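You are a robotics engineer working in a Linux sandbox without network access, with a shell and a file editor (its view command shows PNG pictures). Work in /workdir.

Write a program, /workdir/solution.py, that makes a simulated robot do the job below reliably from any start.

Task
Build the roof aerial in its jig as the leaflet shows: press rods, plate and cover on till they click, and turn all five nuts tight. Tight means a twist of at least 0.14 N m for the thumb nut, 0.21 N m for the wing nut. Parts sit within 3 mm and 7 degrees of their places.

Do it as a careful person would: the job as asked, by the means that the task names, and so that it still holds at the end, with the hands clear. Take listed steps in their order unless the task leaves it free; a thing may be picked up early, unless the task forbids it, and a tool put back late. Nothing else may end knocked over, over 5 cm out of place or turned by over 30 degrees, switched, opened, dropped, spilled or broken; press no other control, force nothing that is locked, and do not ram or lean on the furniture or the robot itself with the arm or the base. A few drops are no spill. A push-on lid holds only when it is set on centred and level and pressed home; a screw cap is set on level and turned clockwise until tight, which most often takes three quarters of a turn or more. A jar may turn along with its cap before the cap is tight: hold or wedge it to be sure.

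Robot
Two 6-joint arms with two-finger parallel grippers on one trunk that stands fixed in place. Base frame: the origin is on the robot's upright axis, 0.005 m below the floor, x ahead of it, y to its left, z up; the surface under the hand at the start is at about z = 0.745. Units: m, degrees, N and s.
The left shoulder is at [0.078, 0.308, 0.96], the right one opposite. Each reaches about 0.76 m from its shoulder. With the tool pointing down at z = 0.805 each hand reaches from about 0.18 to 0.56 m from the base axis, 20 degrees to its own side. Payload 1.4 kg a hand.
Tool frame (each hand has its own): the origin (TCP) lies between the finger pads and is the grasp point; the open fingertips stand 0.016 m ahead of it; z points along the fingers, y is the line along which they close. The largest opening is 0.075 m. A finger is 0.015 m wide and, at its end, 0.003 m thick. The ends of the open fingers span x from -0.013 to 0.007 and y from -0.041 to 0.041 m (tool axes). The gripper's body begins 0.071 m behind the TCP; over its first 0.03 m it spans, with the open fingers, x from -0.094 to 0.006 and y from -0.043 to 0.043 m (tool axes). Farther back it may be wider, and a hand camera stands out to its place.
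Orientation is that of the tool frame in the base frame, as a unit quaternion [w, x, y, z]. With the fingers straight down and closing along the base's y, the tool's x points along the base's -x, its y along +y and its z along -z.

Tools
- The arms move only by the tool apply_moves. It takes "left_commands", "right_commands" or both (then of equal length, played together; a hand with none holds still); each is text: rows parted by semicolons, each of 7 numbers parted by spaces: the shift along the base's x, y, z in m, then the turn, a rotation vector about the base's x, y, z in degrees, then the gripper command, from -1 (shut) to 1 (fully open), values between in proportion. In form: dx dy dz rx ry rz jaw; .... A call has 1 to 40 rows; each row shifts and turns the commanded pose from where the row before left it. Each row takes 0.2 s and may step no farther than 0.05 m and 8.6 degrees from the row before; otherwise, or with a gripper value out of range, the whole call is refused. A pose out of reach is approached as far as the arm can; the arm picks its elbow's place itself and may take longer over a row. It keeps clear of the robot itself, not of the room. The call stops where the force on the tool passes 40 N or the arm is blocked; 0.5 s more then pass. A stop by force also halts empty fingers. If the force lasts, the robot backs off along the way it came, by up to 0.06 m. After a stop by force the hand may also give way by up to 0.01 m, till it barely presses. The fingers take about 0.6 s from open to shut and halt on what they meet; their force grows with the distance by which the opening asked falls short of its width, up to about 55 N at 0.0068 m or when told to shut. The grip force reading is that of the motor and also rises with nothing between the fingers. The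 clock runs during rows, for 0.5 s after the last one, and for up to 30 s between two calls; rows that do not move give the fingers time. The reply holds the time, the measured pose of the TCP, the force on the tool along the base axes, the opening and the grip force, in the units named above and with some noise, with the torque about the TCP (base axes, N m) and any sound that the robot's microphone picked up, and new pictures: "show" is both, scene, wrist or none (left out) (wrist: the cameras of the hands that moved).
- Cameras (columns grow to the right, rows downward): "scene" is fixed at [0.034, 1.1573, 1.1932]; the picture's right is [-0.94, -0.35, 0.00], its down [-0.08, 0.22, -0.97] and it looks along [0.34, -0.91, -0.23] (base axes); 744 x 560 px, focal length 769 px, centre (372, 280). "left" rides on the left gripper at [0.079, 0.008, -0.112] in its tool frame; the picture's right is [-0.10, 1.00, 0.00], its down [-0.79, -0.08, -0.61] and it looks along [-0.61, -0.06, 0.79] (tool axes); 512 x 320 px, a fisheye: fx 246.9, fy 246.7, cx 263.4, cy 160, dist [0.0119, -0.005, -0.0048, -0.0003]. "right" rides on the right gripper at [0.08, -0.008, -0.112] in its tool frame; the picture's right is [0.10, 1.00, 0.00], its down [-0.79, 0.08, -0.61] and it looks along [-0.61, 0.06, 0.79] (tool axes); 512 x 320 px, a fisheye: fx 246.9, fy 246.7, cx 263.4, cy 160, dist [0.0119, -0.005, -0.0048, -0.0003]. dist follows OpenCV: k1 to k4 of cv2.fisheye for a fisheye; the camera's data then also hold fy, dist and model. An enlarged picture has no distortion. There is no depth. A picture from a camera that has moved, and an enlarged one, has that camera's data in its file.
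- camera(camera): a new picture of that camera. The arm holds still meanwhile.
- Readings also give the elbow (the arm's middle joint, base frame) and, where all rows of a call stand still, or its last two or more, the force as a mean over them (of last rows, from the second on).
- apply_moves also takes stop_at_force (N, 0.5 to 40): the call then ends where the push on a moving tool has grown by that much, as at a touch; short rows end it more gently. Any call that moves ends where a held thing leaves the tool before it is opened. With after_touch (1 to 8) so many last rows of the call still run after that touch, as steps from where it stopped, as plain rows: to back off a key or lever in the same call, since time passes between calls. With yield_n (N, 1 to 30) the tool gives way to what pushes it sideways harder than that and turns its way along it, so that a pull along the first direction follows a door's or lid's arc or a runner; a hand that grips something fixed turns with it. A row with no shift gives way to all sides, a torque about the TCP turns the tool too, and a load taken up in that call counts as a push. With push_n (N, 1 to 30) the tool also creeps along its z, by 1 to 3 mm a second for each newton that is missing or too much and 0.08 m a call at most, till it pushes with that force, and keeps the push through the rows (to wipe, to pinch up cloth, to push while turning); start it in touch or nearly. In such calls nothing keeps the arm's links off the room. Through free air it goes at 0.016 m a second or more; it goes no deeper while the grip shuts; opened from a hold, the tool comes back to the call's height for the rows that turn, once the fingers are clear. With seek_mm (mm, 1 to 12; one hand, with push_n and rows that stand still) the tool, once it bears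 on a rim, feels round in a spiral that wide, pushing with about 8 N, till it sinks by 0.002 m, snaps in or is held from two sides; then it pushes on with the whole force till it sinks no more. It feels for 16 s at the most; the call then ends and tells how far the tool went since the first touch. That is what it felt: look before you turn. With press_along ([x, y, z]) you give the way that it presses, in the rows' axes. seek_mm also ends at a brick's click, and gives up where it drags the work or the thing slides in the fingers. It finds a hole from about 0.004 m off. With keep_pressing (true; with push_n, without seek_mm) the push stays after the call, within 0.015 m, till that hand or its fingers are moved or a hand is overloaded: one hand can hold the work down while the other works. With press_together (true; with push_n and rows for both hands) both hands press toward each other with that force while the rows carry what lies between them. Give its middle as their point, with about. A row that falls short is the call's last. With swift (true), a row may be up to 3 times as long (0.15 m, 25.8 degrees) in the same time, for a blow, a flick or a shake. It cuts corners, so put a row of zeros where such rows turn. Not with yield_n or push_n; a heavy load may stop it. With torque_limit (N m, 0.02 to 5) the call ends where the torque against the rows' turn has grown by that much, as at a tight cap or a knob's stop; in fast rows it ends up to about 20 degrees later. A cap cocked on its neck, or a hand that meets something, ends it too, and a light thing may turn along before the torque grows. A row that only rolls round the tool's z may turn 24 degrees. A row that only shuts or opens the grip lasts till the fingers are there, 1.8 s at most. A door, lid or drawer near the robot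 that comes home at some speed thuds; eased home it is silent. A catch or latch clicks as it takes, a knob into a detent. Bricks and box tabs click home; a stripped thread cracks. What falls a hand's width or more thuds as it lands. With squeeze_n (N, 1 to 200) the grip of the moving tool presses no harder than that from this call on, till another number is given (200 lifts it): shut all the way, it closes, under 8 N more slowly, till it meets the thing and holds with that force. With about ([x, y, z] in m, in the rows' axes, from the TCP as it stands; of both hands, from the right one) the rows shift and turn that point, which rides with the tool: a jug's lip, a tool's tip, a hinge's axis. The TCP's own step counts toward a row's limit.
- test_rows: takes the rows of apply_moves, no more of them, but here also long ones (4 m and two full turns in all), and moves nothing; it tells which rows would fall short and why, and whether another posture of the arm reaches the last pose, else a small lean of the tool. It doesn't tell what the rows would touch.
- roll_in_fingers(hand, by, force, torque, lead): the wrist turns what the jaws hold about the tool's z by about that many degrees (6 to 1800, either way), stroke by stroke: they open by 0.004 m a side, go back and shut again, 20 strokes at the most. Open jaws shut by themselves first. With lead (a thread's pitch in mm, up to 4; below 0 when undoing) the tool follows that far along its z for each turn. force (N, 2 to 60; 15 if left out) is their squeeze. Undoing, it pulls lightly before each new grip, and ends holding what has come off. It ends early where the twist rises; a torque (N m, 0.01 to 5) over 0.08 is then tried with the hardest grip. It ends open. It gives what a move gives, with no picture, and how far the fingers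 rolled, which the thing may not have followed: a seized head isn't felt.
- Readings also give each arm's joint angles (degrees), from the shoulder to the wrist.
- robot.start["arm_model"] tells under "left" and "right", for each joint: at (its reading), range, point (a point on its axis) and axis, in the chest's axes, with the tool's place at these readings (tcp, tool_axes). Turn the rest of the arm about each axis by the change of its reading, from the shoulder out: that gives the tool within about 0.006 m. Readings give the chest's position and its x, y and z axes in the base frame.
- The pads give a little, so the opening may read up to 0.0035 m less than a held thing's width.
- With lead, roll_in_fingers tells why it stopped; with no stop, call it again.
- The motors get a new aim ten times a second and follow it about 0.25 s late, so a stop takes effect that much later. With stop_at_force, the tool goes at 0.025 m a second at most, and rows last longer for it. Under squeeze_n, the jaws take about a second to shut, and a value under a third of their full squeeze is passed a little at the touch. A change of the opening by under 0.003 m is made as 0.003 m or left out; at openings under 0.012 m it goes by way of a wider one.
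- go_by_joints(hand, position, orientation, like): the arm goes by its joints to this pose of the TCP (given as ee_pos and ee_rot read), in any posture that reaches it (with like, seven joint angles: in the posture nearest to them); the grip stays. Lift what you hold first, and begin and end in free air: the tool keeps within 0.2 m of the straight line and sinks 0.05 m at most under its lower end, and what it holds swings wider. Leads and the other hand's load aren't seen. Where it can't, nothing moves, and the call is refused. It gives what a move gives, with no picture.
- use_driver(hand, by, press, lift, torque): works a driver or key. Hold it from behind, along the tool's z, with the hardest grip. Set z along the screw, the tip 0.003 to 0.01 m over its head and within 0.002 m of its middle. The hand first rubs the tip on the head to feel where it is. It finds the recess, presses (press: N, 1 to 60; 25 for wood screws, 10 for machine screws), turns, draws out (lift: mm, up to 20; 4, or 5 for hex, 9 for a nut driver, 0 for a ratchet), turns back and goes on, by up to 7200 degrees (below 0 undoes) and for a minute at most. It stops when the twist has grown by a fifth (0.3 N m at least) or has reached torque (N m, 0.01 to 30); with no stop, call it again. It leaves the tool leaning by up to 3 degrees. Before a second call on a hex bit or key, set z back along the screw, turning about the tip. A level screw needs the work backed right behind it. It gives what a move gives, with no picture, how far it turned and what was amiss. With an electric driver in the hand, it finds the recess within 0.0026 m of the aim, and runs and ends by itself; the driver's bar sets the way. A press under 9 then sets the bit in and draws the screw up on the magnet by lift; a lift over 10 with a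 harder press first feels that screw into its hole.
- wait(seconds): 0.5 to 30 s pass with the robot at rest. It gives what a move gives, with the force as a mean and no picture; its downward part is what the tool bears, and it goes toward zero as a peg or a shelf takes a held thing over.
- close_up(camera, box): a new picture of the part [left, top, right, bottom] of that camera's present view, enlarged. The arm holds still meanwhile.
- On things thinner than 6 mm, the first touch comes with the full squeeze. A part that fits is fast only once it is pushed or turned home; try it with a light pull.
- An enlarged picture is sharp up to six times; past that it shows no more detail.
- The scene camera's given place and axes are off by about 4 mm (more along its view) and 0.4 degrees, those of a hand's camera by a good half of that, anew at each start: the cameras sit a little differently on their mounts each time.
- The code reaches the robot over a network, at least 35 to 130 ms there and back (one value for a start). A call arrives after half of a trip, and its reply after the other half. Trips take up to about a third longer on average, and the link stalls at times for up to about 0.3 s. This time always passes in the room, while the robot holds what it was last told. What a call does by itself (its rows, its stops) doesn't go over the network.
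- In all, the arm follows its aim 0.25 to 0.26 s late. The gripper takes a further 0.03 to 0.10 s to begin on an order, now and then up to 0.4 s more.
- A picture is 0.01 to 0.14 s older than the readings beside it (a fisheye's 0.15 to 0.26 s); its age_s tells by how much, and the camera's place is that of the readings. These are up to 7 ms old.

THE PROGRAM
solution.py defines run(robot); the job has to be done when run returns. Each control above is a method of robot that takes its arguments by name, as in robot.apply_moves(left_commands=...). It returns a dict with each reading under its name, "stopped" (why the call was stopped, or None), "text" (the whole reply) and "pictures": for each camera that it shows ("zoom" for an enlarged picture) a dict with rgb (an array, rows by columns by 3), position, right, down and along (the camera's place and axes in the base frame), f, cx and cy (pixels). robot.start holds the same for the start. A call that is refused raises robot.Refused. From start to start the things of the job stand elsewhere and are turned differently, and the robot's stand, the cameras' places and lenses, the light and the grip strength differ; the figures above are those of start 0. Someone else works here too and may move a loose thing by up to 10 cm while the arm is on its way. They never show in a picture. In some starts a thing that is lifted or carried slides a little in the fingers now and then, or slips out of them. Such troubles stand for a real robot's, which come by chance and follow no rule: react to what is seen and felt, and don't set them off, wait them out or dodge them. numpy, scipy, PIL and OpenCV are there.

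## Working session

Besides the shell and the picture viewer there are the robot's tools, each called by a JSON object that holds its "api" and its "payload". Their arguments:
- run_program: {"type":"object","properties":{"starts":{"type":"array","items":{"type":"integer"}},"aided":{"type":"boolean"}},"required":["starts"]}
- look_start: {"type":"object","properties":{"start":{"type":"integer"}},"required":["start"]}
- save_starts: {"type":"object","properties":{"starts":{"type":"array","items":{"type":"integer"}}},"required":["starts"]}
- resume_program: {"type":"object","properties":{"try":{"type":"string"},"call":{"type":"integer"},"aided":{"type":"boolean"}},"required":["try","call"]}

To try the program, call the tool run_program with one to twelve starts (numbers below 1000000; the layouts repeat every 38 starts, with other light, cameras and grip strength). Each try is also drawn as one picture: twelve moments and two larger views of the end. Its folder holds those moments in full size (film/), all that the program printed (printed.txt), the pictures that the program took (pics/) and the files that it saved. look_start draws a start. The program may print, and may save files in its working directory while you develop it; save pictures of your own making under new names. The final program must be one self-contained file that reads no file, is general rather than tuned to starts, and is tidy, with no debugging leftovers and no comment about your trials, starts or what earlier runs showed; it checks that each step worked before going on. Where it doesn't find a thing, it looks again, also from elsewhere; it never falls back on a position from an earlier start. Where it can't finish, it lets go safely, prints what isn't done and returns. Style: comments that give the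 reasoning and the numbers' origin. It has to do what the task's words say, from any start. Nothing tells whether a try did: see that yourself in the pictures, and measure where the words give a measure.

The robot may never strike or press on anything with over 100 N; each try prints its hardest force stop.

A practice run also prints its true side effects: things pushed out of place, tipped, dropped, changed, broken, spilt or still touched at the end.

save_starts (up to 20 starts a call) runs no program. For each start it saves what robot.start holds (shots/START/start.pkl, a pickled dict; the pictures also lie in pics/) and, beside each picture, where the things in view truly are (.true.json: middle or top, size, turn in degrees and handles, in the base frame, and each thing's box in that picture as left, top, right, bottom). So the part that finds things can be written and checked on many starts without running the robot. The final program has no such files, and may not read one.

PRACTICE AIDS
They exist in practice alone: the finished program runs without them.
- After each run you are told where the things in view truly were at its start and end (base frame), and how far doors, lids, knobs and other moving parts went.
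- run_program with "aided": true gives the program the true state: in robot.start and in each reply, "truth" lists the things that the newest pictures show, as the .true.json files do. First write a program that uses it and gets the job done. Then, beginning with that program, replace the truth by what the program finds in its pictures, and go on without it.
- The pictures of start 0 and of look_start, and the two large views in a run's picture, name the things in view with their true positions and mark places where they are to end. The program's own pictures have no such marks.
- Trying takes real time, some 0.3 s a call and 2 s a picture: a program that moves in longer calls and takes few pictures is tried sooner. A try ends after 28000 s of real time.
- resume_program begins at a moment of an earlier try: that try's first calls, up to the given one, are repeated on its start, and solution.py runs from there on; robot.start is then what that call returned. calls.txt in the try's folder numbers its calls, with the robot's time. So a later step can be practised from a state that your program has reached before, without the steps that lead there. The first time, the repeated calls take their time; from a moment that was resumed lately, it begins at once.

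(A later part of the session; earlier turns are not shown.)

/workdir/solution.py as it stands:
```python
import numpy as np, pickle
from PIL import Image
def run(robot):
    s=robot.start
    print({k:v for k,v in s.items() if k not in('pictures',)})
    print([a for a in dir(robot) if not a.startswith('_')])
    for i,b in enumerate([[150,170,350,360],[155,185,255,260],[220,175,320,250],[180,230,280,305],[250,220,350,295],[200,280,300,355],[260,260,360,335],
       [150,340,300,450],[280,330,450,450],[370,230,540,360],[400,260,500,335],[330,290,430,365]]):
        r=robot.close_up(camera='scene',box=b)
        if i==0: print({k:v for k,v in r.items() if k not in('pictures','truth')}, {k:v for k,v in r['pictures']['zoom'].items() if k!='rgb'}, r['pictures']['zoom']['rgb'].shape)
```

View /workdir/dev/m.png

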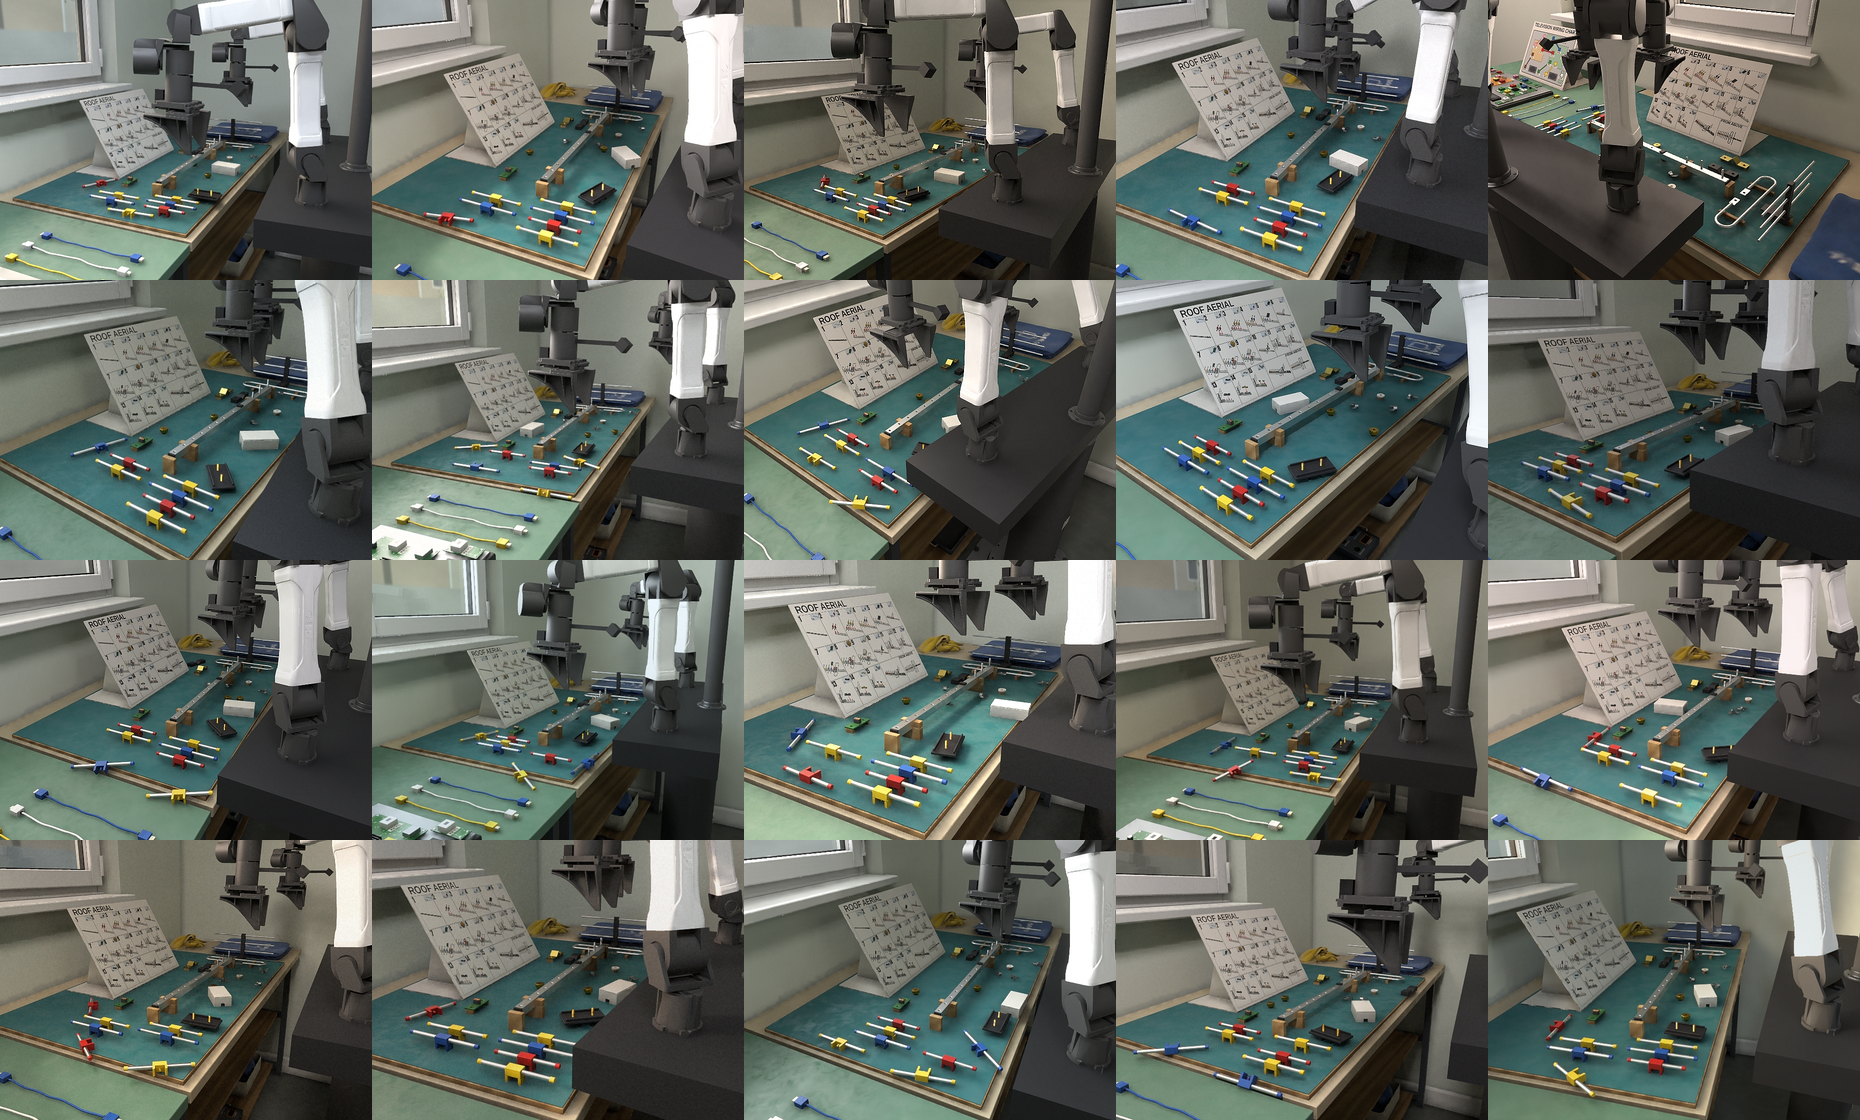

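```bash
cd /workdir && cat > dev/lay2.py <<'EOF'
import json,glob,sys,pickle,numpy as np,collections
allv=collections.defaultdict(list)
for s in range(20):
    seen={}
    for f in sorted(glob.glob(f'shots/{s}/pics/*.true.json')):
        for t in json.load(open(f))['things']:
            seen[(t['name'],tuple(t.get('centre',t.get('top',[]))))]=t
    st=pickle.load(open(f'shots/{s}/start.pkl','rb'))
    g=lambda n:[t for t in seen.values() if t['name']==n]
    sad=g('mast saddle')[0]; bal=g('balun board')[0]; dip=g('dipole loop')[0]
    d=np.array(bal['centre'])-np.array(dip['centre'])
    a=np.arctan2(d[1],d[0])-np.arctan2(0.582,0.137)
    R=np.array([[np.cos(a),-np.sin(a)],[np.sin(a),np.cos(a)]])
    o=np.array(dip['centre'][:2])-R@np.array([-0.003,-0.342])
    z=sad['foot_top_z'][0]
    print(s,'origin',o.round(3),'z',z,'yaw',round(np.degrees(a),1),'cam',st['pictures']['scene']['position'].round(2),round(st['pictures']['scene']['f']),'L',np.round(st['left_ee_pos'],2),'R',np.round(st['right_ee_pos'],2),round(st['pictures']['left']['f'],1),st['pictures']['left']['cx'],st['pictures']['right']['cx'])
    for t in seen.values():
        p=R.T@(np.array(t['centre'][:2])-o)
        allv[t['name']].append((s,int(round(p[0]*1000)),int(round(p[1]*1000)),int(round((t['foot_top_z'][0]-z)*1000)),int(round(t['yaw']-np.degrees(a))),t['tilt']))
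        allv[t['name']+' size']=t['size']
for k,v in sorted(allv.items()):
    if k.endswith('size'): print(k,v); continue
    if 'rod' in k:
        print(k,'upright',collections.Counter((round(x[1],-1),round(x[2],-1)) for x in v if x[5]==0)); print('   lying',[x for x in v if x[5]!=0])
    elif np.std([x[1] for x in v])<3: print(k,np.mean([x[1:] for x in v],0).round(1),np.std([x[1:] for x in v],0).round(1))
    else: print(k,v)
EOF
python3 dev/lay2.py
```

```text
0 origin [ 0.489 -0.136] z 0.757 yaw -3.5 cam [0.03 1.16 1.19] 769 L [0.29 0.42 1.  ] R [ 0.32 -0.23  1.  ] 246.9 263.4 263.4
1 origin [ 0.471 -0.062] z 0.749 yaw 5.5 cam [0.06 0.84 1.21] 670 L [0.26 0.1  1.02] R [ 0.31 -0.13  1.  ] 246.9 263.4 263.4
2 origin [ 0.474 -0.044] z 0.758 yaw -1.9 cam [-0.24  1.09  1.2 ] 769 L [0.26 0.46 1.03] R [ 0.3  -0.15  1.  ] 246.9 263.4 263.4
3 origin [0.388 0.064] z 0.761 yaw 0.0 cam [0.02 0.97 1.25] 704 L [0.29 0.27 1.01] R [ 0.4  -0.3   0.88] 246.9 263.4 263.4
4 origin [ 0.367 -0.113] z 0.746 yaw -3.8 cam [-0.33 -0.73  1.3 ] 693 L [0.27 0.05 0.99] R [ 0.28 -0.18  1.03] 246.9 263.4 263.4
5 origin [ 0.388 -0.106] z 0.746 yaw -5.0 cam [0.04 0.77 1.19] 694 L [0.27 0.05 1.  ] R [ 0.32 -0.23  0.99] 246.9 263.4 263.4
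6 origin [ 0.532 -0.079] z 0.742 yaw 5.1 cam [-0.04  1.18  1.16] 769 L [0.27 0.45 0.99] R [ 0.25 -0.48  0.99] 246.9 263.4 263.4
7 origin [0.361 0.068] z 0.76 yaw 7.2 cam [-0.25  0.79  1.34] 677 L [0.29 0.27 1.01] R [ 0.4  -0.3   0.88] 246.9 263.4 263.4
8 origin [ 0.524 -0.102] z 0.747 yaw -6.3 cam [0.09 0.75 1.24] 769 L [0.31 0.13 1.  ] R [ 0.33 -0.22  1.  ] 246.9 263.4 263.4
9 origin [0.446 0.02 ] z 0.746 yaw 1.5 cam [-0.12  0.85  1.08] 749 L [0.28 0.18 0.99] R [ 0.26 -0.09  0.99] 246.9 263.4 263.4
10 origin [ 0.417 -0.085] z 0.759 yaw 3.7 cam [-0.01  0.85  1.2 ] 649 L [0.26 0.09 1.01] R [ 0.3  -0.14  1.01] 246.9 263.4 263.4
11 origin [ 0.4   -0.005] z 0.759 yaw -2.9 cam [-0.07  1.3   1.17] 769 L [0.25 0.47 1.01] R [ 0.27 -0.45  1.  ] 246.9 263.4 263.4
12 origin [0.435 0.083] z 0.746 yaw 4.0 cam [-0.02  0.93  1.11] 769 L [0.31 0.25 0.99] R [ 0.27 -0.04  1.  ] 246.9 263.4 263.4
13 origin [ 0.408 -0.083] z 0.745 yaw -1.5 cam [-0.01  1.24  1.18] 769 L [0.29 0.42 0.99] R [ 0.33 -0.22  0.99] 246.9 263.4 263.4
14 origin [0.381 0.081] z 0.761 yaw 2.2 cam [-0.06  1.01  1.19] 730 L [0.31 0.25 1.03] R [ 0.27 -0.04  1.01] 246.9 263.4 263.4
15 origin [0.511 0.023] z 0.762 yaw -0.4 cam [0.1  0.97 1.12] 660 L [0.3  0.15 1.01] R [ 0.28 -0.43  1.01] 246.9 263.4 263.4
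16 origin [ 0.409 -0.033] z 0.754 yaw 6.2 cam [-0.03  0.82  1.1 ] 758 L [0.25 0.1  1.  ] R [ 0.31 -0.13  1.  ] 246.9 263.4 263.4
17 origin [ 0.391 -0.096] z 0.755 yaw -0.7 cam [0.12 0.82 1.22] 639 L [0.26 0.09 1.  ] R [ 0.3  -0.14  1.  ] 246.9 263.4 263.4
18 origin [0.523 0.013] z 0.751 yaw -3.7 cam [0.14 1.02 1.09] 743 L [0.24 0.49 1.  ] R [ 0.28 -0.43  1.  ] 246.9 263.4 263.4
19 origin [0.479 0.006] z 0.752 yaw 5.5 cam [0.12 0.94 1.18] 694 L [0.31 0.14 1.  ] R [ 0.28 -0.44  1.  ] 246.9 263.4 263.4
balun board [ 1.340e+02  2.396e+02  1.000e+01 -2.000e-01  0.000e+00] [0.  0.5 0.  0.4 0. ]
balun board size [0.024, 0.062, 0.014]
dipole loop [  -3.  -342.    10.6  -90.2    0. ] [0.  0.  0.5 0.4 0. ]
dipole loop size [0.06, 0.262, 0.011]
long director rod upright Counter({(-90, 380): 13, (80, 420): 10, (-80, 380): 4})
   lying [(3, 98, 472, 0, -98, 90), (4, 137, 459, 0, 68, 90), (5, 206, 316, 0, -24, 90), (6, 128, 441, 0, 86, 90), (7, 211, 339, 0, 151, 90), (10, 73, 500, -21, 89, 69), (11, -182, 388, 0, 178, 90), (12, 215, 340, 0, -159, 90), (13, 209, 344, 0, 0, 90), (14, 152, 499, -13, 90, 62), (17, -128, 338, 0, -133, 90), (18, -59, 497, -17, 90, 140), (18, 156, 479, 0, 107, 90)]
long director rod size [0.016, 0.152, 0.026]
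mast saddle [(0, 77, -215, 0, -91, 0), (1, 78, -215, 0, -91, 0), (2, 77, -215, 0, -90, 0), (3, 77, -215, 0, -90, 0), (4, 78, -215, 0, -90, 0), (5, 77, -216, 0, -90, 0), (6, 78, -215, 0, -90, 0), (7, 77, -216, 0, -90, 0), (8, 78, -215, 0, -90, 0), (9, 77, -215, 0, -90, 0), (10, 200, -303, 0, -111, 0), (11, 77, -216, 0, -90, 0), (12, 78, -215, 0, -90, 0), (13, 206, -296, 0, 95, 0), (14, 77, -215, 0, -90, 0), (15, 77, -214, 0, -91, 0), (16, 77, -216, 0, -90, 0), (17, 77, -216, 0, -90, 0), (18, -179, -227, 0, -96, 0), (19, 78, -215, 0, -91, 0)]
mast saddle size [0.092, 0.024, 0.014]
mast strap [ 139.2 -215.6   10.   -90.2    0. ] [0.4 0.5 0.  0.4 0. ]
mast strap size [0.092, 0.024, 0.018]
medium director rod upright Counter({(80, 380): 19, (-90, 340): 10, (-80, 340): 6, (-80, 460): 5, (-80, 450): 3, (-90, 460): 2})
   lying [(0, 2, 454, 0, -90, 90), (6, -135, 307, 0, -117, 90), (6, 220, 300, 0, -63, 90), (6, -108, 506, -16, -90, 122), (7, 105, 450, 0, -92, 90), (7, -93, 480, 0, 97, 90), (9, -47, 456, 0, 77, 90), (10, -130, 507, -18, 62, 85), (11, 208, 334, 0, -27, 90), (11, -53, 517, -18, -72, 85), (13, -131, 457, 0, -90, 90), (15, -128, 481, 0, -11, 90), (17, 171, 461, 0, -95, 90), (17, -49, 464, 0, 98, 90), (19, 58, 479, 0, 68, 90)]
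medium director rod size [0.016, 0.136, 0.026]
nylon washer [ -82.4 -154.6   10.   -90.2    0. ] [0.5 0.5 0.  0.4 0. ]
nylon washer size [0.023, 0.022, 0.004]
reflector grid [  -3.6 -420.9    2.    89.8    0. ] [0.5 0.4 0.  0.4 0. ]
reflector grid size [0.07, 0.27, 0.112]
short director rod upright Counter({(80, 340): 12, (-80, 420): 10, (-90, 420): 8})
   lying [(0, 214, 291, 0, -33, 90), (1, 149, 478, 0, -82, 90), (2, 212, 327, 0, 42, 90), (12, 68, 457, 0, 83, 90), (13, 80, 497, -20, 90, 81), (14, 183, 296, 0, -175, 90), (15, 60, 473, 0, 45, 90), (15, 202, 292, 0, 35, 90), (16, 203, 307, 0, -23, 90), (19, 203, 314, 0, -179, 90)]
short director rod size [0.016, 0.12, 0.026]
terminal cover [(2, -103, 67, 0, -86, 0), (11, -104, 28, 0, 67, 0), (12, -153, -8, 0, -83, 0), (15, -94, 78, 0, 34, 0)]
terminal cover size [0.05, 0.092, 0.03]
terminal plate [(0, -142, 268, 0, -89, 0), (1, -131, 252, 0, -23, 0), (2, -100, 263, 0, -18, 0), (3, -125, 200, 0, 166, 0), (4, -162, 220, 0, -18, 0), (5, -114, 267, 0, -140, 0), (6, -114, 202, 0, -181, 0), (7, -119, 253, 0, 109, 0), (8, -143, 265, 0, 149, 0), (9, -137, 221, 0, 0, 0), (10, -113, 222, 0, 47, 0), (11, -104, 213, 0, 0, 0), (12, -100, 241, 0, 13, 0), (13, -137, 220, 0, 0, 0), (14, -144, 230, 0, 128, 0), (15, -119, 266, 0, -87, 0), (16, -112, 214, 0, -54, 0), (17, -136, 220, 0, 0, 0), (18, -116, 257, 0, -102, 0), (19, -110, 268, 0, 86, 0)]
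terminal plate size [0.05, 0.092, 0.034]
thumb nut [(0, 18, -30, 0, -74, 0), (0, -81, 79, 0, -105, 0), (1, 143, 95, 0, -151, 0), (1, -67, -19, 0, 155, 0), (2, 117, 79, 0, -139, 0), (3, -41, 73, 0, 29, 0), (3, 102, -1, 0, -115, 0), (4, 21, -35, 0, 89, 0), (4, 60, 32, 0, -165, 0), (5, 60, -10, 0, -54, 0), (5, 133, 147, 0, -143, 0), (6, -78, 41, 0, -72, 0), (6, -161, -31, 0, 79, 0), (7, 83, 48, 0, -27, 0), (7, 35, 59, 0, 48, 0), (8, -167, 41, 0, -92, 0), (8, -24, 19, 0, 24, 0), (9, 69, 82, 0, -92, 0), (9, -36, 59, 0, -164, 0), (10, -60, 16, 0, 91, 0), (10, -99, 5, 0, -142, 0), (11, 127, -33, 0, 131, 0), (12, 119, 50, 0, 93, 0), (13, 105, 83, 0, 176, 0), (13, 22, 43, 0, 12, 0), (14, 133, 154, 0, -90, 0), (14, 28, 19, 0, -7, 0), (15, -42, -4, 0, -178, 0), (16, -67, 48, 0, -38, 0), (16, 60, 65, 0, -48, 0), (17, 134, 154, 0, -90, 0), (17, -30, 53, 0, 177, 0), (18, 133, 55, 0, -42, 0), (18, 136, 129, 0, -127, 0), (19, -94, 191, 0, -173, 0), (19, -52, 78, 0, -137, 0)]
thumb nut size [0.022, 0.021, 0.016]
```

```bash
cd /workdir && cat > dev/lib0.py <<'EOF'
import numpy as np, pickle, time, os
from scipy.spatial.transform import Rotation as Rot
def quat2R(q): return Rot.from_quat([q[1],q[2],q[3],q[0]]).as_matrix()
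def Rx(a): return Rot.from_euler('x',a,degrees=True).as_matrix()
def Ry(a): return Rot.from_euler('y',a,degrees=True).as_matrix()
def Rz(a): return Rot.from_euler('z',a,degrees=True).as_matrix()
DOWN=np.diag([-1.,1,-1])
def toolR(yaw=0,lean=0,roll=0):
    return Rz(yaw)@Rx(roll)@Ry(-lean)@DOWN
class Bot:
    def __init__(s,robot):
        s.r=robot; s.last=robot.start; s.log=[('start',{},robot.start)]; s.jaw={'left':1,'right':1}
        s.cmd={h:s.pose(h) for h in('left','right')}
    def pose(s,h): return np.array(s.last[h+'_ee_pos']),quat2R(s.last[h+'_ee_rot'])
    def call(s,name,**k):
        t=time.time(); r=getattr(s.r,name)(**k); r['wall']=time.time()-t
        s.log.append((name,k,r))
        if 'left_ee_pos' in r or 'right_ee_pos' in r: s.last={**s.last,**r}
        return r
    def move(s,h,p,R,jaw=None,step=0.03,hold=0,**k):
        p=np.array(p,float); p0,R0=s.cmd[h]
        if jaw is not None: s.jaw[h]=jaw
        d=p-p0; w=Rot.from_matrix(R@R0.T).as_rotvec(degrees=True)
        n=int(max(1,np.ceil(np.linalg.norm(d)/step),np.ceil(np.linalg.norm(w)/7)))
        row=' '.join('%.5f'%v for v in [*(d/n),*(w/n),s.jaw[h]])
        r=s.call('apply_moves',**{h+'_commands':';'.join([row]*n+['0 0 0 0 0 0 %.4f'%s.jaw[h]]*hold)},**k)
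        s.cmd[h]=(p,R); r['cmd']=(h,p,R)
        p1,R1=s.pose(h)
        print(len(s.log)-1,h,'t',r['time_s'],'wall %.1f'%r['wall'],'err',((p1-p)*1000).round(1),Rot.from_matrix(R1@R.T).as_rotvec(degrees=True).round(1),'F',r[h+'_wrist_force'],r[h+'_ft_torque'],'gap',r[h+'_finger_gap'],r[h+'_grasp_force'],r['stopped'])
        return r
    def save(s,name='log.pkl'):
        out=[]
        for n,k,r in s.log:
            r=dict(r); r['pictures']={c:{a:b for a,b in p.items() if a!='rgb'} for c,p in r.get('pictures',{}).items()}
            out.append((n,k,r))
        pickle.dump(out,open(name,'wb'))
EOF
cat dev/lib0.py > solution.py; cat >> solution.py <<'EOF'
def run(robot):
    print(os.getcwd(), os.listdir('.'), os.cpu_count(), os.path.exists('/workdir/dev'))
    b=Bot(robot)
    r=b.move('left',[0.35,0.35,1.0],toolR(0,0),show='wrist'); print(r['text'])
    r=b.move('right',[0.55,-0.17,0.93],toolR(0,40),show='wrist'); print(r['text'])
    r=b.call('camera',camera='right'); print(r['text'],r['wall'])
    for x in (140,220,300):
        for y in (20,80,140):
            r=b.call('close_up',camera='right',box=[x,y,x+112,y+70]); print(r['text'],r['wall'],{k:v for k,v in r['pictures']['zoom'].items() if k!='rgb'},r['pictures']['zoom']['rgb'].shape)
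    r=b.move('right',[0.45,-0.17,1.0],toolR(0,10),show='wrist')
    r=b.move('right',[0.45,-0.17,1.0],toolR(0,10),jaw=-1,hold=4,show='wrist')
    r=b.move('right',[0.45,-0.17,1.0],toolR(0,10),hold=4)
    r=b.move('right',[0.45,-0.17,1.0],toolR(0,10),hold=4)
    for i in range(1,8): r=b.move('right',[0.45,-0.17+i*0.001,1.0],toolR(0,10))
    for i in range(1,8): r=b.move('right',[0.45,-0.163-i*0.001,1.0],toolR(0,10))
    for i in range(1,8): r=b.move('right',[0.45,-0.17,1.0-i*0.002],toolR(0,10))
    for i in range(1,8): r=b.move('right',[0.45,-0.17,0.986+i*0.002],toolR(0,10))
    b.save()
EOF
```

```text
(no output)
```

{"api": "run_program", "payload": {"starts": [0], "aided": true}}

```text
start 0: the program ran to its end; ended at 32 s after 44 calls; force stops 0; side effects: none; picture: runs/003_start0/film.png
truly, at the start (base frame, m): dipole loop middle [0.465, -0.477, 0.773], turned -94.0 degrees; balun board middle [0.637, 0.095, 0.774], turned -4.0 degrees; reflector grid middle [0.459, -0.556, 0.815], turned 86.0 degrees; nylon washer middle [0.397, -0.285, 0.769], turned -94.0 degrees; mast saddle middle [0.553, -0.355, 0.764], turned -94.0 degrees; mast strap middle [0.615, -0.359, 0.775], turned -94.0 degrees; short director rod middle [0.429, 0.285, 0.77], turned -94.0 degrees; short director rod middle [0.72, 0.142, 0.765], turned -36.0 degrees; medium director rod middle [0.424, 0.209, 0.77], turned -94.0 degrees; medium director rod middle [0.596, 0.236, 0.77], turned -94.0 degrees; medium director rod middle [0.518, 0.317, 0.765], turned -93.0 degrees; long director rod middle [0.427, 0.247, 0.77], turned -94.0 degrees; long director rod middle [0.599, 0.274, 0.77], turned -94.0 degrees; terminal plate middle [0.363, 0.14, 0.774],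 turned -92.0 degrees; thumb nut middle [0.505, -0.167, 0.765], turned -77.0 degrees; thumb nut middle [0.413, -0.052, 0.765], turned -108.0 degrees
truly, at the end (base frame, m): dipole loop middle [0.465, -0.477, 0.773], turned -94.0 degrees; balun board middle [0.637, 0.095, 0.774], turned -4.0 degrees; reflector grid middle [0.459, -0.556, 0.815], turned 86.0 degrees; nylon washer middle [0.397, -0.285, 0.769], turned -94.0 degrees; mast saddle middle [0.553, -0.355, 0.764], turned -94.0 degrees; mast strap middle [0.615, -0.359, 0.775], turned -94.0 degrees; short director rod middle [0.429, 0.285, 0.77], turned -94.0 degrees; short director rod middle [0.72, 0.142, 0.765], turned -36.0 degrees; medium director rod middle [0.424, 0.209, 0.77], turned -94.0 degrees; medium director rod middle [0.596, 0.236, 0.77], turned -94.0 degrees; medium director rod middle [0.518, 0.317, 0.765], turned -93.0 degrees; long director rod middle [0.427, 0.247, 0.77], turned -94.0 degrees; long director rod middle [0.599, 0.274, 0.77], turned -94.0 degrees; terminal plate middle [0.363, 0.14, 0.774], turned -92.0 degrees; thumb nut middle [0.505, -0.167, 0.765], turned -77.0 degrees; thumb nut middle [0.413, -0.052, 0.765], turned -108.0 degrees
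1 -2.   1.9] [-0.2 -0.6 -0. ] F [-1.1, -0.1, 0.3] [0.02, 0.03, 0.05] gap 0.0 41.9 None
25 right t 17.9 wall 0.4 err [ 1.1 -1.   1.8] [-0.2 -0.4 -0. ] F [-2.0, -0.8, -0.4] [0.0, -0.01, 0.02] gap 0.0 41.8 None
26 right t 18.6 wall 0.4 err [ 1.3 -0.4  1.8] [-0.2 -0.4 -0. ] F [-2.0, -0.8, -0.4] [-0.02, 0.03, 0.0] gap 0.0 42.1 None
27 right t 19.4 wall 0.4 err [ 1.6 -0.4  1.8] [-0.2 -0.6 -0.1] F [-0.3, 0.3, 0.1] [0.01, -0.03, -0.03] gap 0.0 42.0 None
28 right t 20.2 wall 0.4 err [1.8 0.2 1.8] [-0.2 -0.6 -0.2] F [-0.3, 0.6, 0.6] [-0.02, -0.02, -0.06] gap 0.0 42.3 None
29 right t 20.9 wall 0.4 err [1.1 0.7 0.6] [-0.3 -0.2 -0.3] F [2.6, 0.5, 0.6] [-0.03, 0.06, -0.04] gap 0.0 42.1 None
30 right t 21.7 wall 0.4 err [1.2 1.2 0.5] [-0.3 -0.2 -0.1] F [0.8, 1.4, 1.1] [-0.05, -0.01, -0.01] gap 0.0 42.0 None
31 right t 22.5 wall 0.5 err [-0.5  0.5 -2.6] [-0.6  0.5 -0.2] F [1.8, 1.4, 0.8] [-0.03, 0.04, 0.05] gap 0.0 41.7 None
32 right t 23.2 wall 0.4 err [-0.3  0.7 -3.7] [-0.7  0.6 -0.2] F [1.7, 0.4, 0.3] [-0.03, -0.02, -0.03] gap 0.0 42.0 None
33 right t 24.0 wall 0.4 err [-0.1  0.6 -3.6] [-0.7  0.6 -0.2] F [2.0, 1.5, 1.7] [0.0, -0.02, -0.07] gap 0.0 42.0 None
34 right t 24.7 wall 0.4 err [ 0.   1.1 -3.2] [-0.7  0.6 -0.2] F [2.0, 0.9, 1.8] [-0.06, 0.01, -0.01] gap 0.0 42.3 None
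35 right t 25.5 wall 0.5 err [ 0.4  1.  -3.4] [-0.6  0.7 -0.3] F [2.9, 0.2, 1.1] [-0.04, 0.0, -0.03] gap 0.0 42.6 None
36 right t 26.3 wall 0.4 err [ 0.9  1.  -4. ] [-0.6  0.7 -0.3] F [3.1, 0.6, 1.3] [-0.02, -0.01, -0.01] gap 0.0 41.7 None
37 right t 27.0 wall 0.5 err [ 1.   1.2 -4.1] [-0.6  0.8 -0.2] F [2.0, 1.2, 1.3] [-0.01, 0.02, -0.04] gap 0.0 42.4 None
38 right t 27.8 wall 0.6 err [ 1.   1.2 -6.1] [-0.6  0.8 -0.2] F [0.7, 0.3, 0.6] [-0.03, -0.01, -0.03] gap 0.0 41.9 None
39 right t 28.6 wall 0.5 err [ 0.1  0.8 -8. ] [-0.7  1.1 -0.1] F [-1.2, 0.3, -1.0] [-0.02, -0.03, 0.0] gap 0.0 42.0 None
40 right t 29.3 wall 0.4 err [-0.3  0.7 -8.3] [-0.7  1.1 -0.1] F [-0.8, 0.1, -1.7] [0.02, -0.02, -0.04] gap 0.0 41.7 None
41 right t 30.1 wall 0.4 err [ 0.7  1.  -5.9] [-0.6  0.6 -0.2] F [-0.7, 0.0, -0.7] [-0.02, -0.01, 0.01] gap 0.0 42.4 None
42 right t 30.8 wall 0.4 err [ 0.1  0.9 -6.5] [-0.6  0.6 -0.2] F [-0.6, -0.4, -0.8] [-0.01, -0.05, -0.02] gap 0.0 41.7 None
43 right t 31.6 wall 0.4 err [ 0.2  0.9 -3.8] [-0.4  0.4 -0.2] F [-3.9, -0.4, -2.2] [0.02, -0.03, -0.01] gap 0.0 42.6 None
44 right t 32.4 wall 0.5 err [-0.1  0.7 -3.9] [-0.4  0.4 -0.2] F [-2.0, -0.7, -2.6] [-0.03, -0.02, -0.02] gap 0.0 42.7 None
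```

```bash
cd /workdir; d=$(ls -d runs/* | tail -1); cut -c1-330 $d/printed.txt | head -75; ls $d $d/pics
```

```text
/workdir/runs/003_start0 ['.link', 'solution.py', 'printed.txt', 'pics'] 2 True
1 left t 1.2 wall 1.4 err [ 0.2  1.5 -1.7] [ 0.2 -0.2 -0.1] F [-1.6, 0.4, -1.2] [0.0, 0.0, 0.01] gap 0.075 0.0 None
time_s: 1.2
left_ee_pos: [0.3502, 0.3515, 0.9983]
left_ee_rot: [0.002, 0.001, 1.0, 0.002]
left_wrist_force: [-1.6, 0.4, -1.2]
left_ft_torque: [0.0, 0.0, 0.01]
left_finger_gap: 0.075
left_grasp_force: 0.0
left_joint angles: [-8.7, 14.5, 0.0, 84.0, 81.3, 90.1, -8.7]
left_elbow: [0.145, 0.3131, 1.2158]
right_ee_pos: [0.3191, -0.2314, 1.0044]
right_ee_rot: [-0.001, 0.001, 1.0, 0.004]
right_wrist_force: [-0.1, -0.1, 0.6]
right_ft_torque: [0.01, -0.03, 0.01]
right_finger_gap: 0.075
right_grasp_force: 0.0
right_joint angles: [12.5, 8.6, 0.0, 89.8, 81.6, 89.5, 12.5]
right_elbow: [0.1181, -0.2871, 1.221]
left joints allow a turn about the tool's z of: [110.0, -130.0]
chest position: [0.0001, -0.0001, 0.9598]
chest axes: [[1.0, 0.0, 0.0], [0.0, 1.0, 0.0], [0.0, 0.0, 1.0]]
2 right t 3.5 wall 2.0 err [-5.6 -2.6  1.6] [ 0.5  0.6 -0.6] F [-2.6, -1.1, -1.7] [0.02, 0.04, -0.03] gap 0.075 0.1 None
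time_s: 3.5
left_ee_pos: [0.3508, 0.3511, 0.9987]
left_ee_rot: [0.003, 0.001, 1.0, 0.002]
left_wrist_force: [-2.4, -0.5, -0.8]
left_ft_torque: [0.0, -0.01, -0.01]
left_finger_gap: 0.075
left_grasp_force: 0.1
left_joint angles: [-8.6, 14.5, 0.0, 83.9, 81.3, 90.1, -8.7]
left_elbow: [0.145, 0.3131, 1.2158]
right_ee_pos: [0.5444, -0.1726, 0.9316]
right_ee_rot: [0.337, 0.006, 0.941, 0.002]
right_wrist_force: [-2.6, -1.1, -1.7]
right_ft_torque: [0.02, 0.04, -0.03]
right_finger_gap: 0.075
right_grasp_force: 0.1
right_joint angles: [17.1, 26.7, 0.0, 88.5, 26.6, 100.7, 14.1]
right_elbow: [0.193, -0.2589, 1.1958]
right joints allow a turn about the tool's z of: [100.0, -130.0]
chest position: [0.0001, -0.0001, 0.9598]
chest axes: [[1.0, 0.0, 0.0], [0.0, 1.0, 0.0], [0.0, 0.0, 1.0]]
taken 0.6446080207824707
3.62 times; it has an f, cx and cy of its own 0.6113977432250977 {'position': array([ 0.4115, -0.1801,  0.9686]), 'right': array([-0.066 ,  0.9964, -0.0528]), 'down': array([0.22  , 0.0662, 0.9732]), 'along': array([ 0.9733,  0.0526, -0.2236]), 'f': 894.5, 'cx': 554.1, 'cy': 700.8, 'age_s': 0.181} (512, 512, 3)
3.99 times; it has an f, cx and cy of its own 0.5750374794006348 {'position': array([ 0.4115, -0.18  ,  0.9686]), 'right': array([-0.066 ,  0.9964, -0.0528]), 'down': array([0.22  , 0.0661, 0.9732]), 'along': array([ 0.9733,  0.0526, -0.2236]), 'f': 984.0, 'cx': 557.3, 'cy': 456.5, 'age_s': 0.174} (512, 512, 3)
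4.09 times; it has an f, cx and cy of its own 0.5044786930084229 {'position': array([ 0.4115, -0.18  ,  0.9686]), 'right': array([-0.066 ,  0.9964, -0.0528]), 'down': array([0.22  , 0.0661, 0.9732]), 'along': array([ 0.9733,  0.0526, -0.2236]), 'f': 1010.4, 'cx': 558.6, 'cy': 187.0, 'age_s': 0.201} (512, 512, 3)
3.99 times; it has an f, cx and cy of its own 0.4883720874786377 {'position': array([ 0.4115, -0.18  ,  0.9686]), 'right': array([-0.066 ,  0.9964, -0.0528]), 'down': array([0.22  , 0.0661, 0.9732]), 'along': array([ 0.9733,  0.0526, -0.2236]), 'f': 984.9, 'cx': 196.0, 'cy': 721.8, 'age_s': 0.194} (512, 512, 3)
4.33 times; it has an f, cx and cy of its own 0.5502209663391113 {'position': array([ 0.4115, -0.18  ,  0.9686]), 'right': array([-0.066 ,  0.9964, -0.0528]), 'down': array([0.22  , 0.0661, 0.9732]), 'along': array([ 0.9733,  0.0526, -0.2236]), 'f': 1068.1, 'cx': 196.3, 'cy': 461.6, 'age_s': 0.188} (512, 512, 3)
4.42 times; it has an f, cx and cy of its own 0.5155844688415527 {'position': array([ 0.4115, -0.18  ,  0.9686]), 'right': array([-0.066 ,  0.9964, -0.0528]), 'down': array([0.22  , 0.0661, 0.9732]), 'along': array([ 0.9733,  0.0526, -0.2236]), 'f': 1092.0, 'cx': 196.1, 'cy': 186.4, 'age_s': 0.192} (512, 512, 3)
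3.28 times; it has an f, cx and cy of its own 0.4807415008544922 {'position': array([ 0.4115, -0.18  ,  0.9686]), 'right': array([-0.066 ,  0.9964, -0.0528]), 'down': array([0.22  , 0.0661, 0.9732]), 'along': array([ 0.9733,  0.0526, -0.2236]), 'f': 809.7, 'cx': -124.5, 'cy': 674.8, 'age_s': 0.195} (512, 512, 3)
3.68 times; it has an f, cx and cy of its own 0.502002477645874 {'position': array([ 0.4115, -0.18  ,  0.9686]), 'right': array([-0.066 ,  0.9964, -0.0528]), 'down': array([0.22  , 0.0661, 0.9732]), 'along': array([ 0.9733,  0.0526, -0.2236]), 'f': 907.8, 'cx': -135.7, 'cy': 448.8, 'age_s': 0.179} (512, 512, 3)
3.80 times; it has an f, cx and cy of its own 0.5466487407684326 {'position': array([ 0.4114, -0.18  ,  0.9686]), 'right': array([-0.066 ,  0.9964, -0.0528]), 'down': array([0.22  , 0.0661, 0.9732]), 'along': array([ 0.9733,  0.0526, -0.2236]), 'f': 937.5, 'cx': -140.1, 'cy': 189.6, 'age_s': 0.172} (512, 512, 3)
13 right t 5.7 wall 1.5 err [ 0.9 -4.3  1.2] [-0.3 -0.6 -0.1] F [-4.3, -1.8, -2.7] [-0.01, -0.04, -0.01] gap 0.075 0.2 None
14 right t 7.9 wall 1.9 err [ 1.1 -3.9  1.6] [-0.3 -0.3 -0. ] F [-2.7, -1.2, -1.5] [-0.02, -0.03, 0.03] gap 0.0 41.7 None
15 right t 9.5 wall 0.8 err [ 1.1 -3.9  1.6] [-0.3 -0.3 -0. ] F [-2.9, -1.1, -1.1] [-0.04, -0.03, 0.0] gap 0.0 42.1 None
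16 right t 11.0 wall 0.8 err [ 1.1 -3.9  1.6] [-0.3 -0.3 -0. ] F [-2.1, -1.2, -1.3] [-0.04, -0.01, -0.02] gap 0.0 42.3 None
17 right t 11.8 wall 0.6 err [ 1.2 -4.8  0.7] [-0.3 -0.3 -0. ] F [-1.9, -1.6, -1.0] [-0.06, -0.02, 0.02] gap 0.0 42.0 None
18 right t 12.6 wall 0.4 err [ 0.9 -4.9  0.8] [-0.3 -0.3 -0. ] F [-2.8, -1.9, -1.8] [-0.06, 0.0, 0.01] gap 0.0 41.9 None
19 right t 13.3 wall 0.5 err [ 1.1 -4.3  1.4] [-0.2 -0.6 -0. ] F [-0.2, -0.7, -0.5] [-0.04, -0.01, 0.01] gap 0.0 42.1 None
20 right t 14.1 wall 0.4 err [ 0.8 -3.8  1.2] [-0.2 -0.4 -0. ] F [-2.6, -1.5, -1.4] [-0.01, 0.0, 0.03] gap 0.0 42.0 None
21 right t 14.8 wall 0.4 err [ 1.3 -2.9  1.3] [-0.2 -0.4 -0. ] F [-2.8, -0.9, -1.3] [0.01, -0.03, 0.03] gap 0.0 41.9 None
22 right t 15.6 wall 0.4 err [ 1.3 -3.5  1.4] [-0.2 -0.6 -0. ] F [-3.5, -0.6, -2.0] [0.0, -0.03, -0.01] gap 0.0 41.2 None
23 right t 16.4 wall 0.4 err [ 1.  -2.9  1.7] [-0.2 -0.4 -0. ] F [-4.4, -0.8, -2.4] [0.04, -0.05, 0.01] gap 0.0 42.0 None
24 right t 17.1 wall 0.5 err [ 1.1 -2.   1.9] [-0.2 -0.6 -0. ] F [-1.1, -0.1, 0.3] [0.02, 0.03, 0.05] gap 0.0 41.9 None
25 right t 17.9 wall 0.4 err [ 1.1 -1.   1.8] [-0.2 -0.4 -0. ] F [-2.0, -0.8, -0.4] [0.0, -0.01, 0.02] gap 0.0 41.8 None
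26 right t 18.6 wall 0.4 err [ 1.3 -0.4  1.8] [-0.2 -0.4 -0. ] F [-2.0, -0.8, -0.4] [-0.02, 0.03, 0.0] gap 0.0 42.1 None
27 right t 19.4 wall 0.4 err [ 1.6 -0.4  1.8] [-0.2 -0.6 -0.1] F [-0.3, 0.3, 0.1] [0.01, -0.03, -0.03] gap 0.0 42.0 None
28 right t 20.2 wall 0.4 err [1.8 0.2 1.8] [-0.2 -0.6 -0.2] F [-0.3, 0.6, 0.6] [-0.02, -0.02, -0.06] gap 0.0 42.3 None
29 right t 20.9 wall 0.4 err [1.1 0.7 0.6] [-0.3 -0.2 -0.3] F [2.6, 0.5, 0.6] [-0.03, 0.06, -0.04] gap 0.0 42.1 None
30 right t 21.7 wall 0.4 err [1.2 1.2 0.5] [-0.3 -0.2 -0.1] F [0.8, 1.4, 1.1] [-0.05, -0.01, -0.01] gap 0.0 42.0 None
31 right t 22.5 wall 0.5 err [-0.5  0.5 -2.6] [-0.6  0.5 -0.2] F [1.8, 1.4, 0.8] [-0.03, 0.04, 0.05] gap 0.0 41.7 None
32 right t 23.2 wall 0.4 err [-0.3  0.7 -3.7] [-0.7  0.6 -0.2] F [1.7, 0.4, 0.3] [-0.03, -0.02, -0.03] gap 0.0 42.0 None
33 right t 24.0 wall 0.4 err [-0.1  0.6 -3.6] [-0.7  0.6 -0.2] F [2.0, 1.5, 1.7] [0.0, -0.02, -0.07] gap 0.0 42.0 None
34 right t 24.7 wall 0.4 err [ 0.   1.1 -3.2] [-0.7  0.6 -0.2] F [2.0, 0.9, 1.8] [-0.06, 0.01, -0.01] gap 0.0 42.3 None
runs/003_start0:
calls.txt
film
film.png
log.pkl
pics
printed.txt
solution.py

runs/003_start0/pics:
000_left.json
000_left.png
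000_right.json
000_right.png
000_scene.json
000_scene.png
001_left.json
001_left.png
002_right.json
002_right.png
003_right.json
003_right.png
004_zoom.json
004_zoom.png
005_zoom.json
005_zoom.png
006_zoom.json
006_zoom.png
007_zoom.json
007_zoom.png
008_zoom.json
008_zoom.png
009_zoom.json
009_zoom.png
010_zoom.json
010_zoom.png
011_zoom.json
011_zoom.png
012_zoom.json
012_zoom.png
013_right.json
013_right.png
015_right.json
015_right.png
```

```bash
cd /workdir && cat > dev/mont.py <<'EOF'
import sys,os
from PIL import Image, ImageDraw
def mont(files,cols,scale=1.0,out='/workdir/dev/m.png'):
    ims=[Image.open(f).convert('RGB') for f in files]
    ims=[i.resize((int(i.width*scale),int(i.height*scale)),Image.LANCZOS) for i in ims]
    w=max(i.width for i in ims);h=max(i.height for i in ims)
    W=Image.new('RGB',(w*cols,h*((len(ims)+cols-1)//cols)))
    for k,i in enumerate(ims):
        ImageDraw.Draw(i).text((2,2),os.path.basename(files[k])[:-4],fill=(255,0,255))
        W.paste(i,((k%cols)*w,(k//cols)*h))
    W.save(out)
if __name__=='__main__': mont(sys.argv[3:],int(sys.argv[1]),float(sys.argv[2]))
EOF
python3 - <<'EOF'
import cv2,json,numpy as np
d='/workdir/runs/003_start0/pics/'
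out=np.zeros((900,1400,3),np.uint8)
for i in range(4,13):
    im=cv2.imread(d+'%03d_zoom.png'%i); j=json.load(open(d+'%03d_zoom.json'%i))
    s=1100/j['f']; M=np.array([[s,0,650-s*j['cx']],[0,s,500-s*j['cy']]])
    w=cv2.warpAffine(im,M,(1400,900)); m=cv2.warpAffine(np.full((512,512),255,np.uint8),M,(1400,900))==255
    out[m]=w[m]
cv2.imwrite('/workdir/dev/a.png',out)
EOF
cd runs/003_start0/pics; python3 /workdir/dev/mont.py 2 1.4 001_left.png 003_right.png 013_right.png 015_right.png
```

```text
(no output)
```

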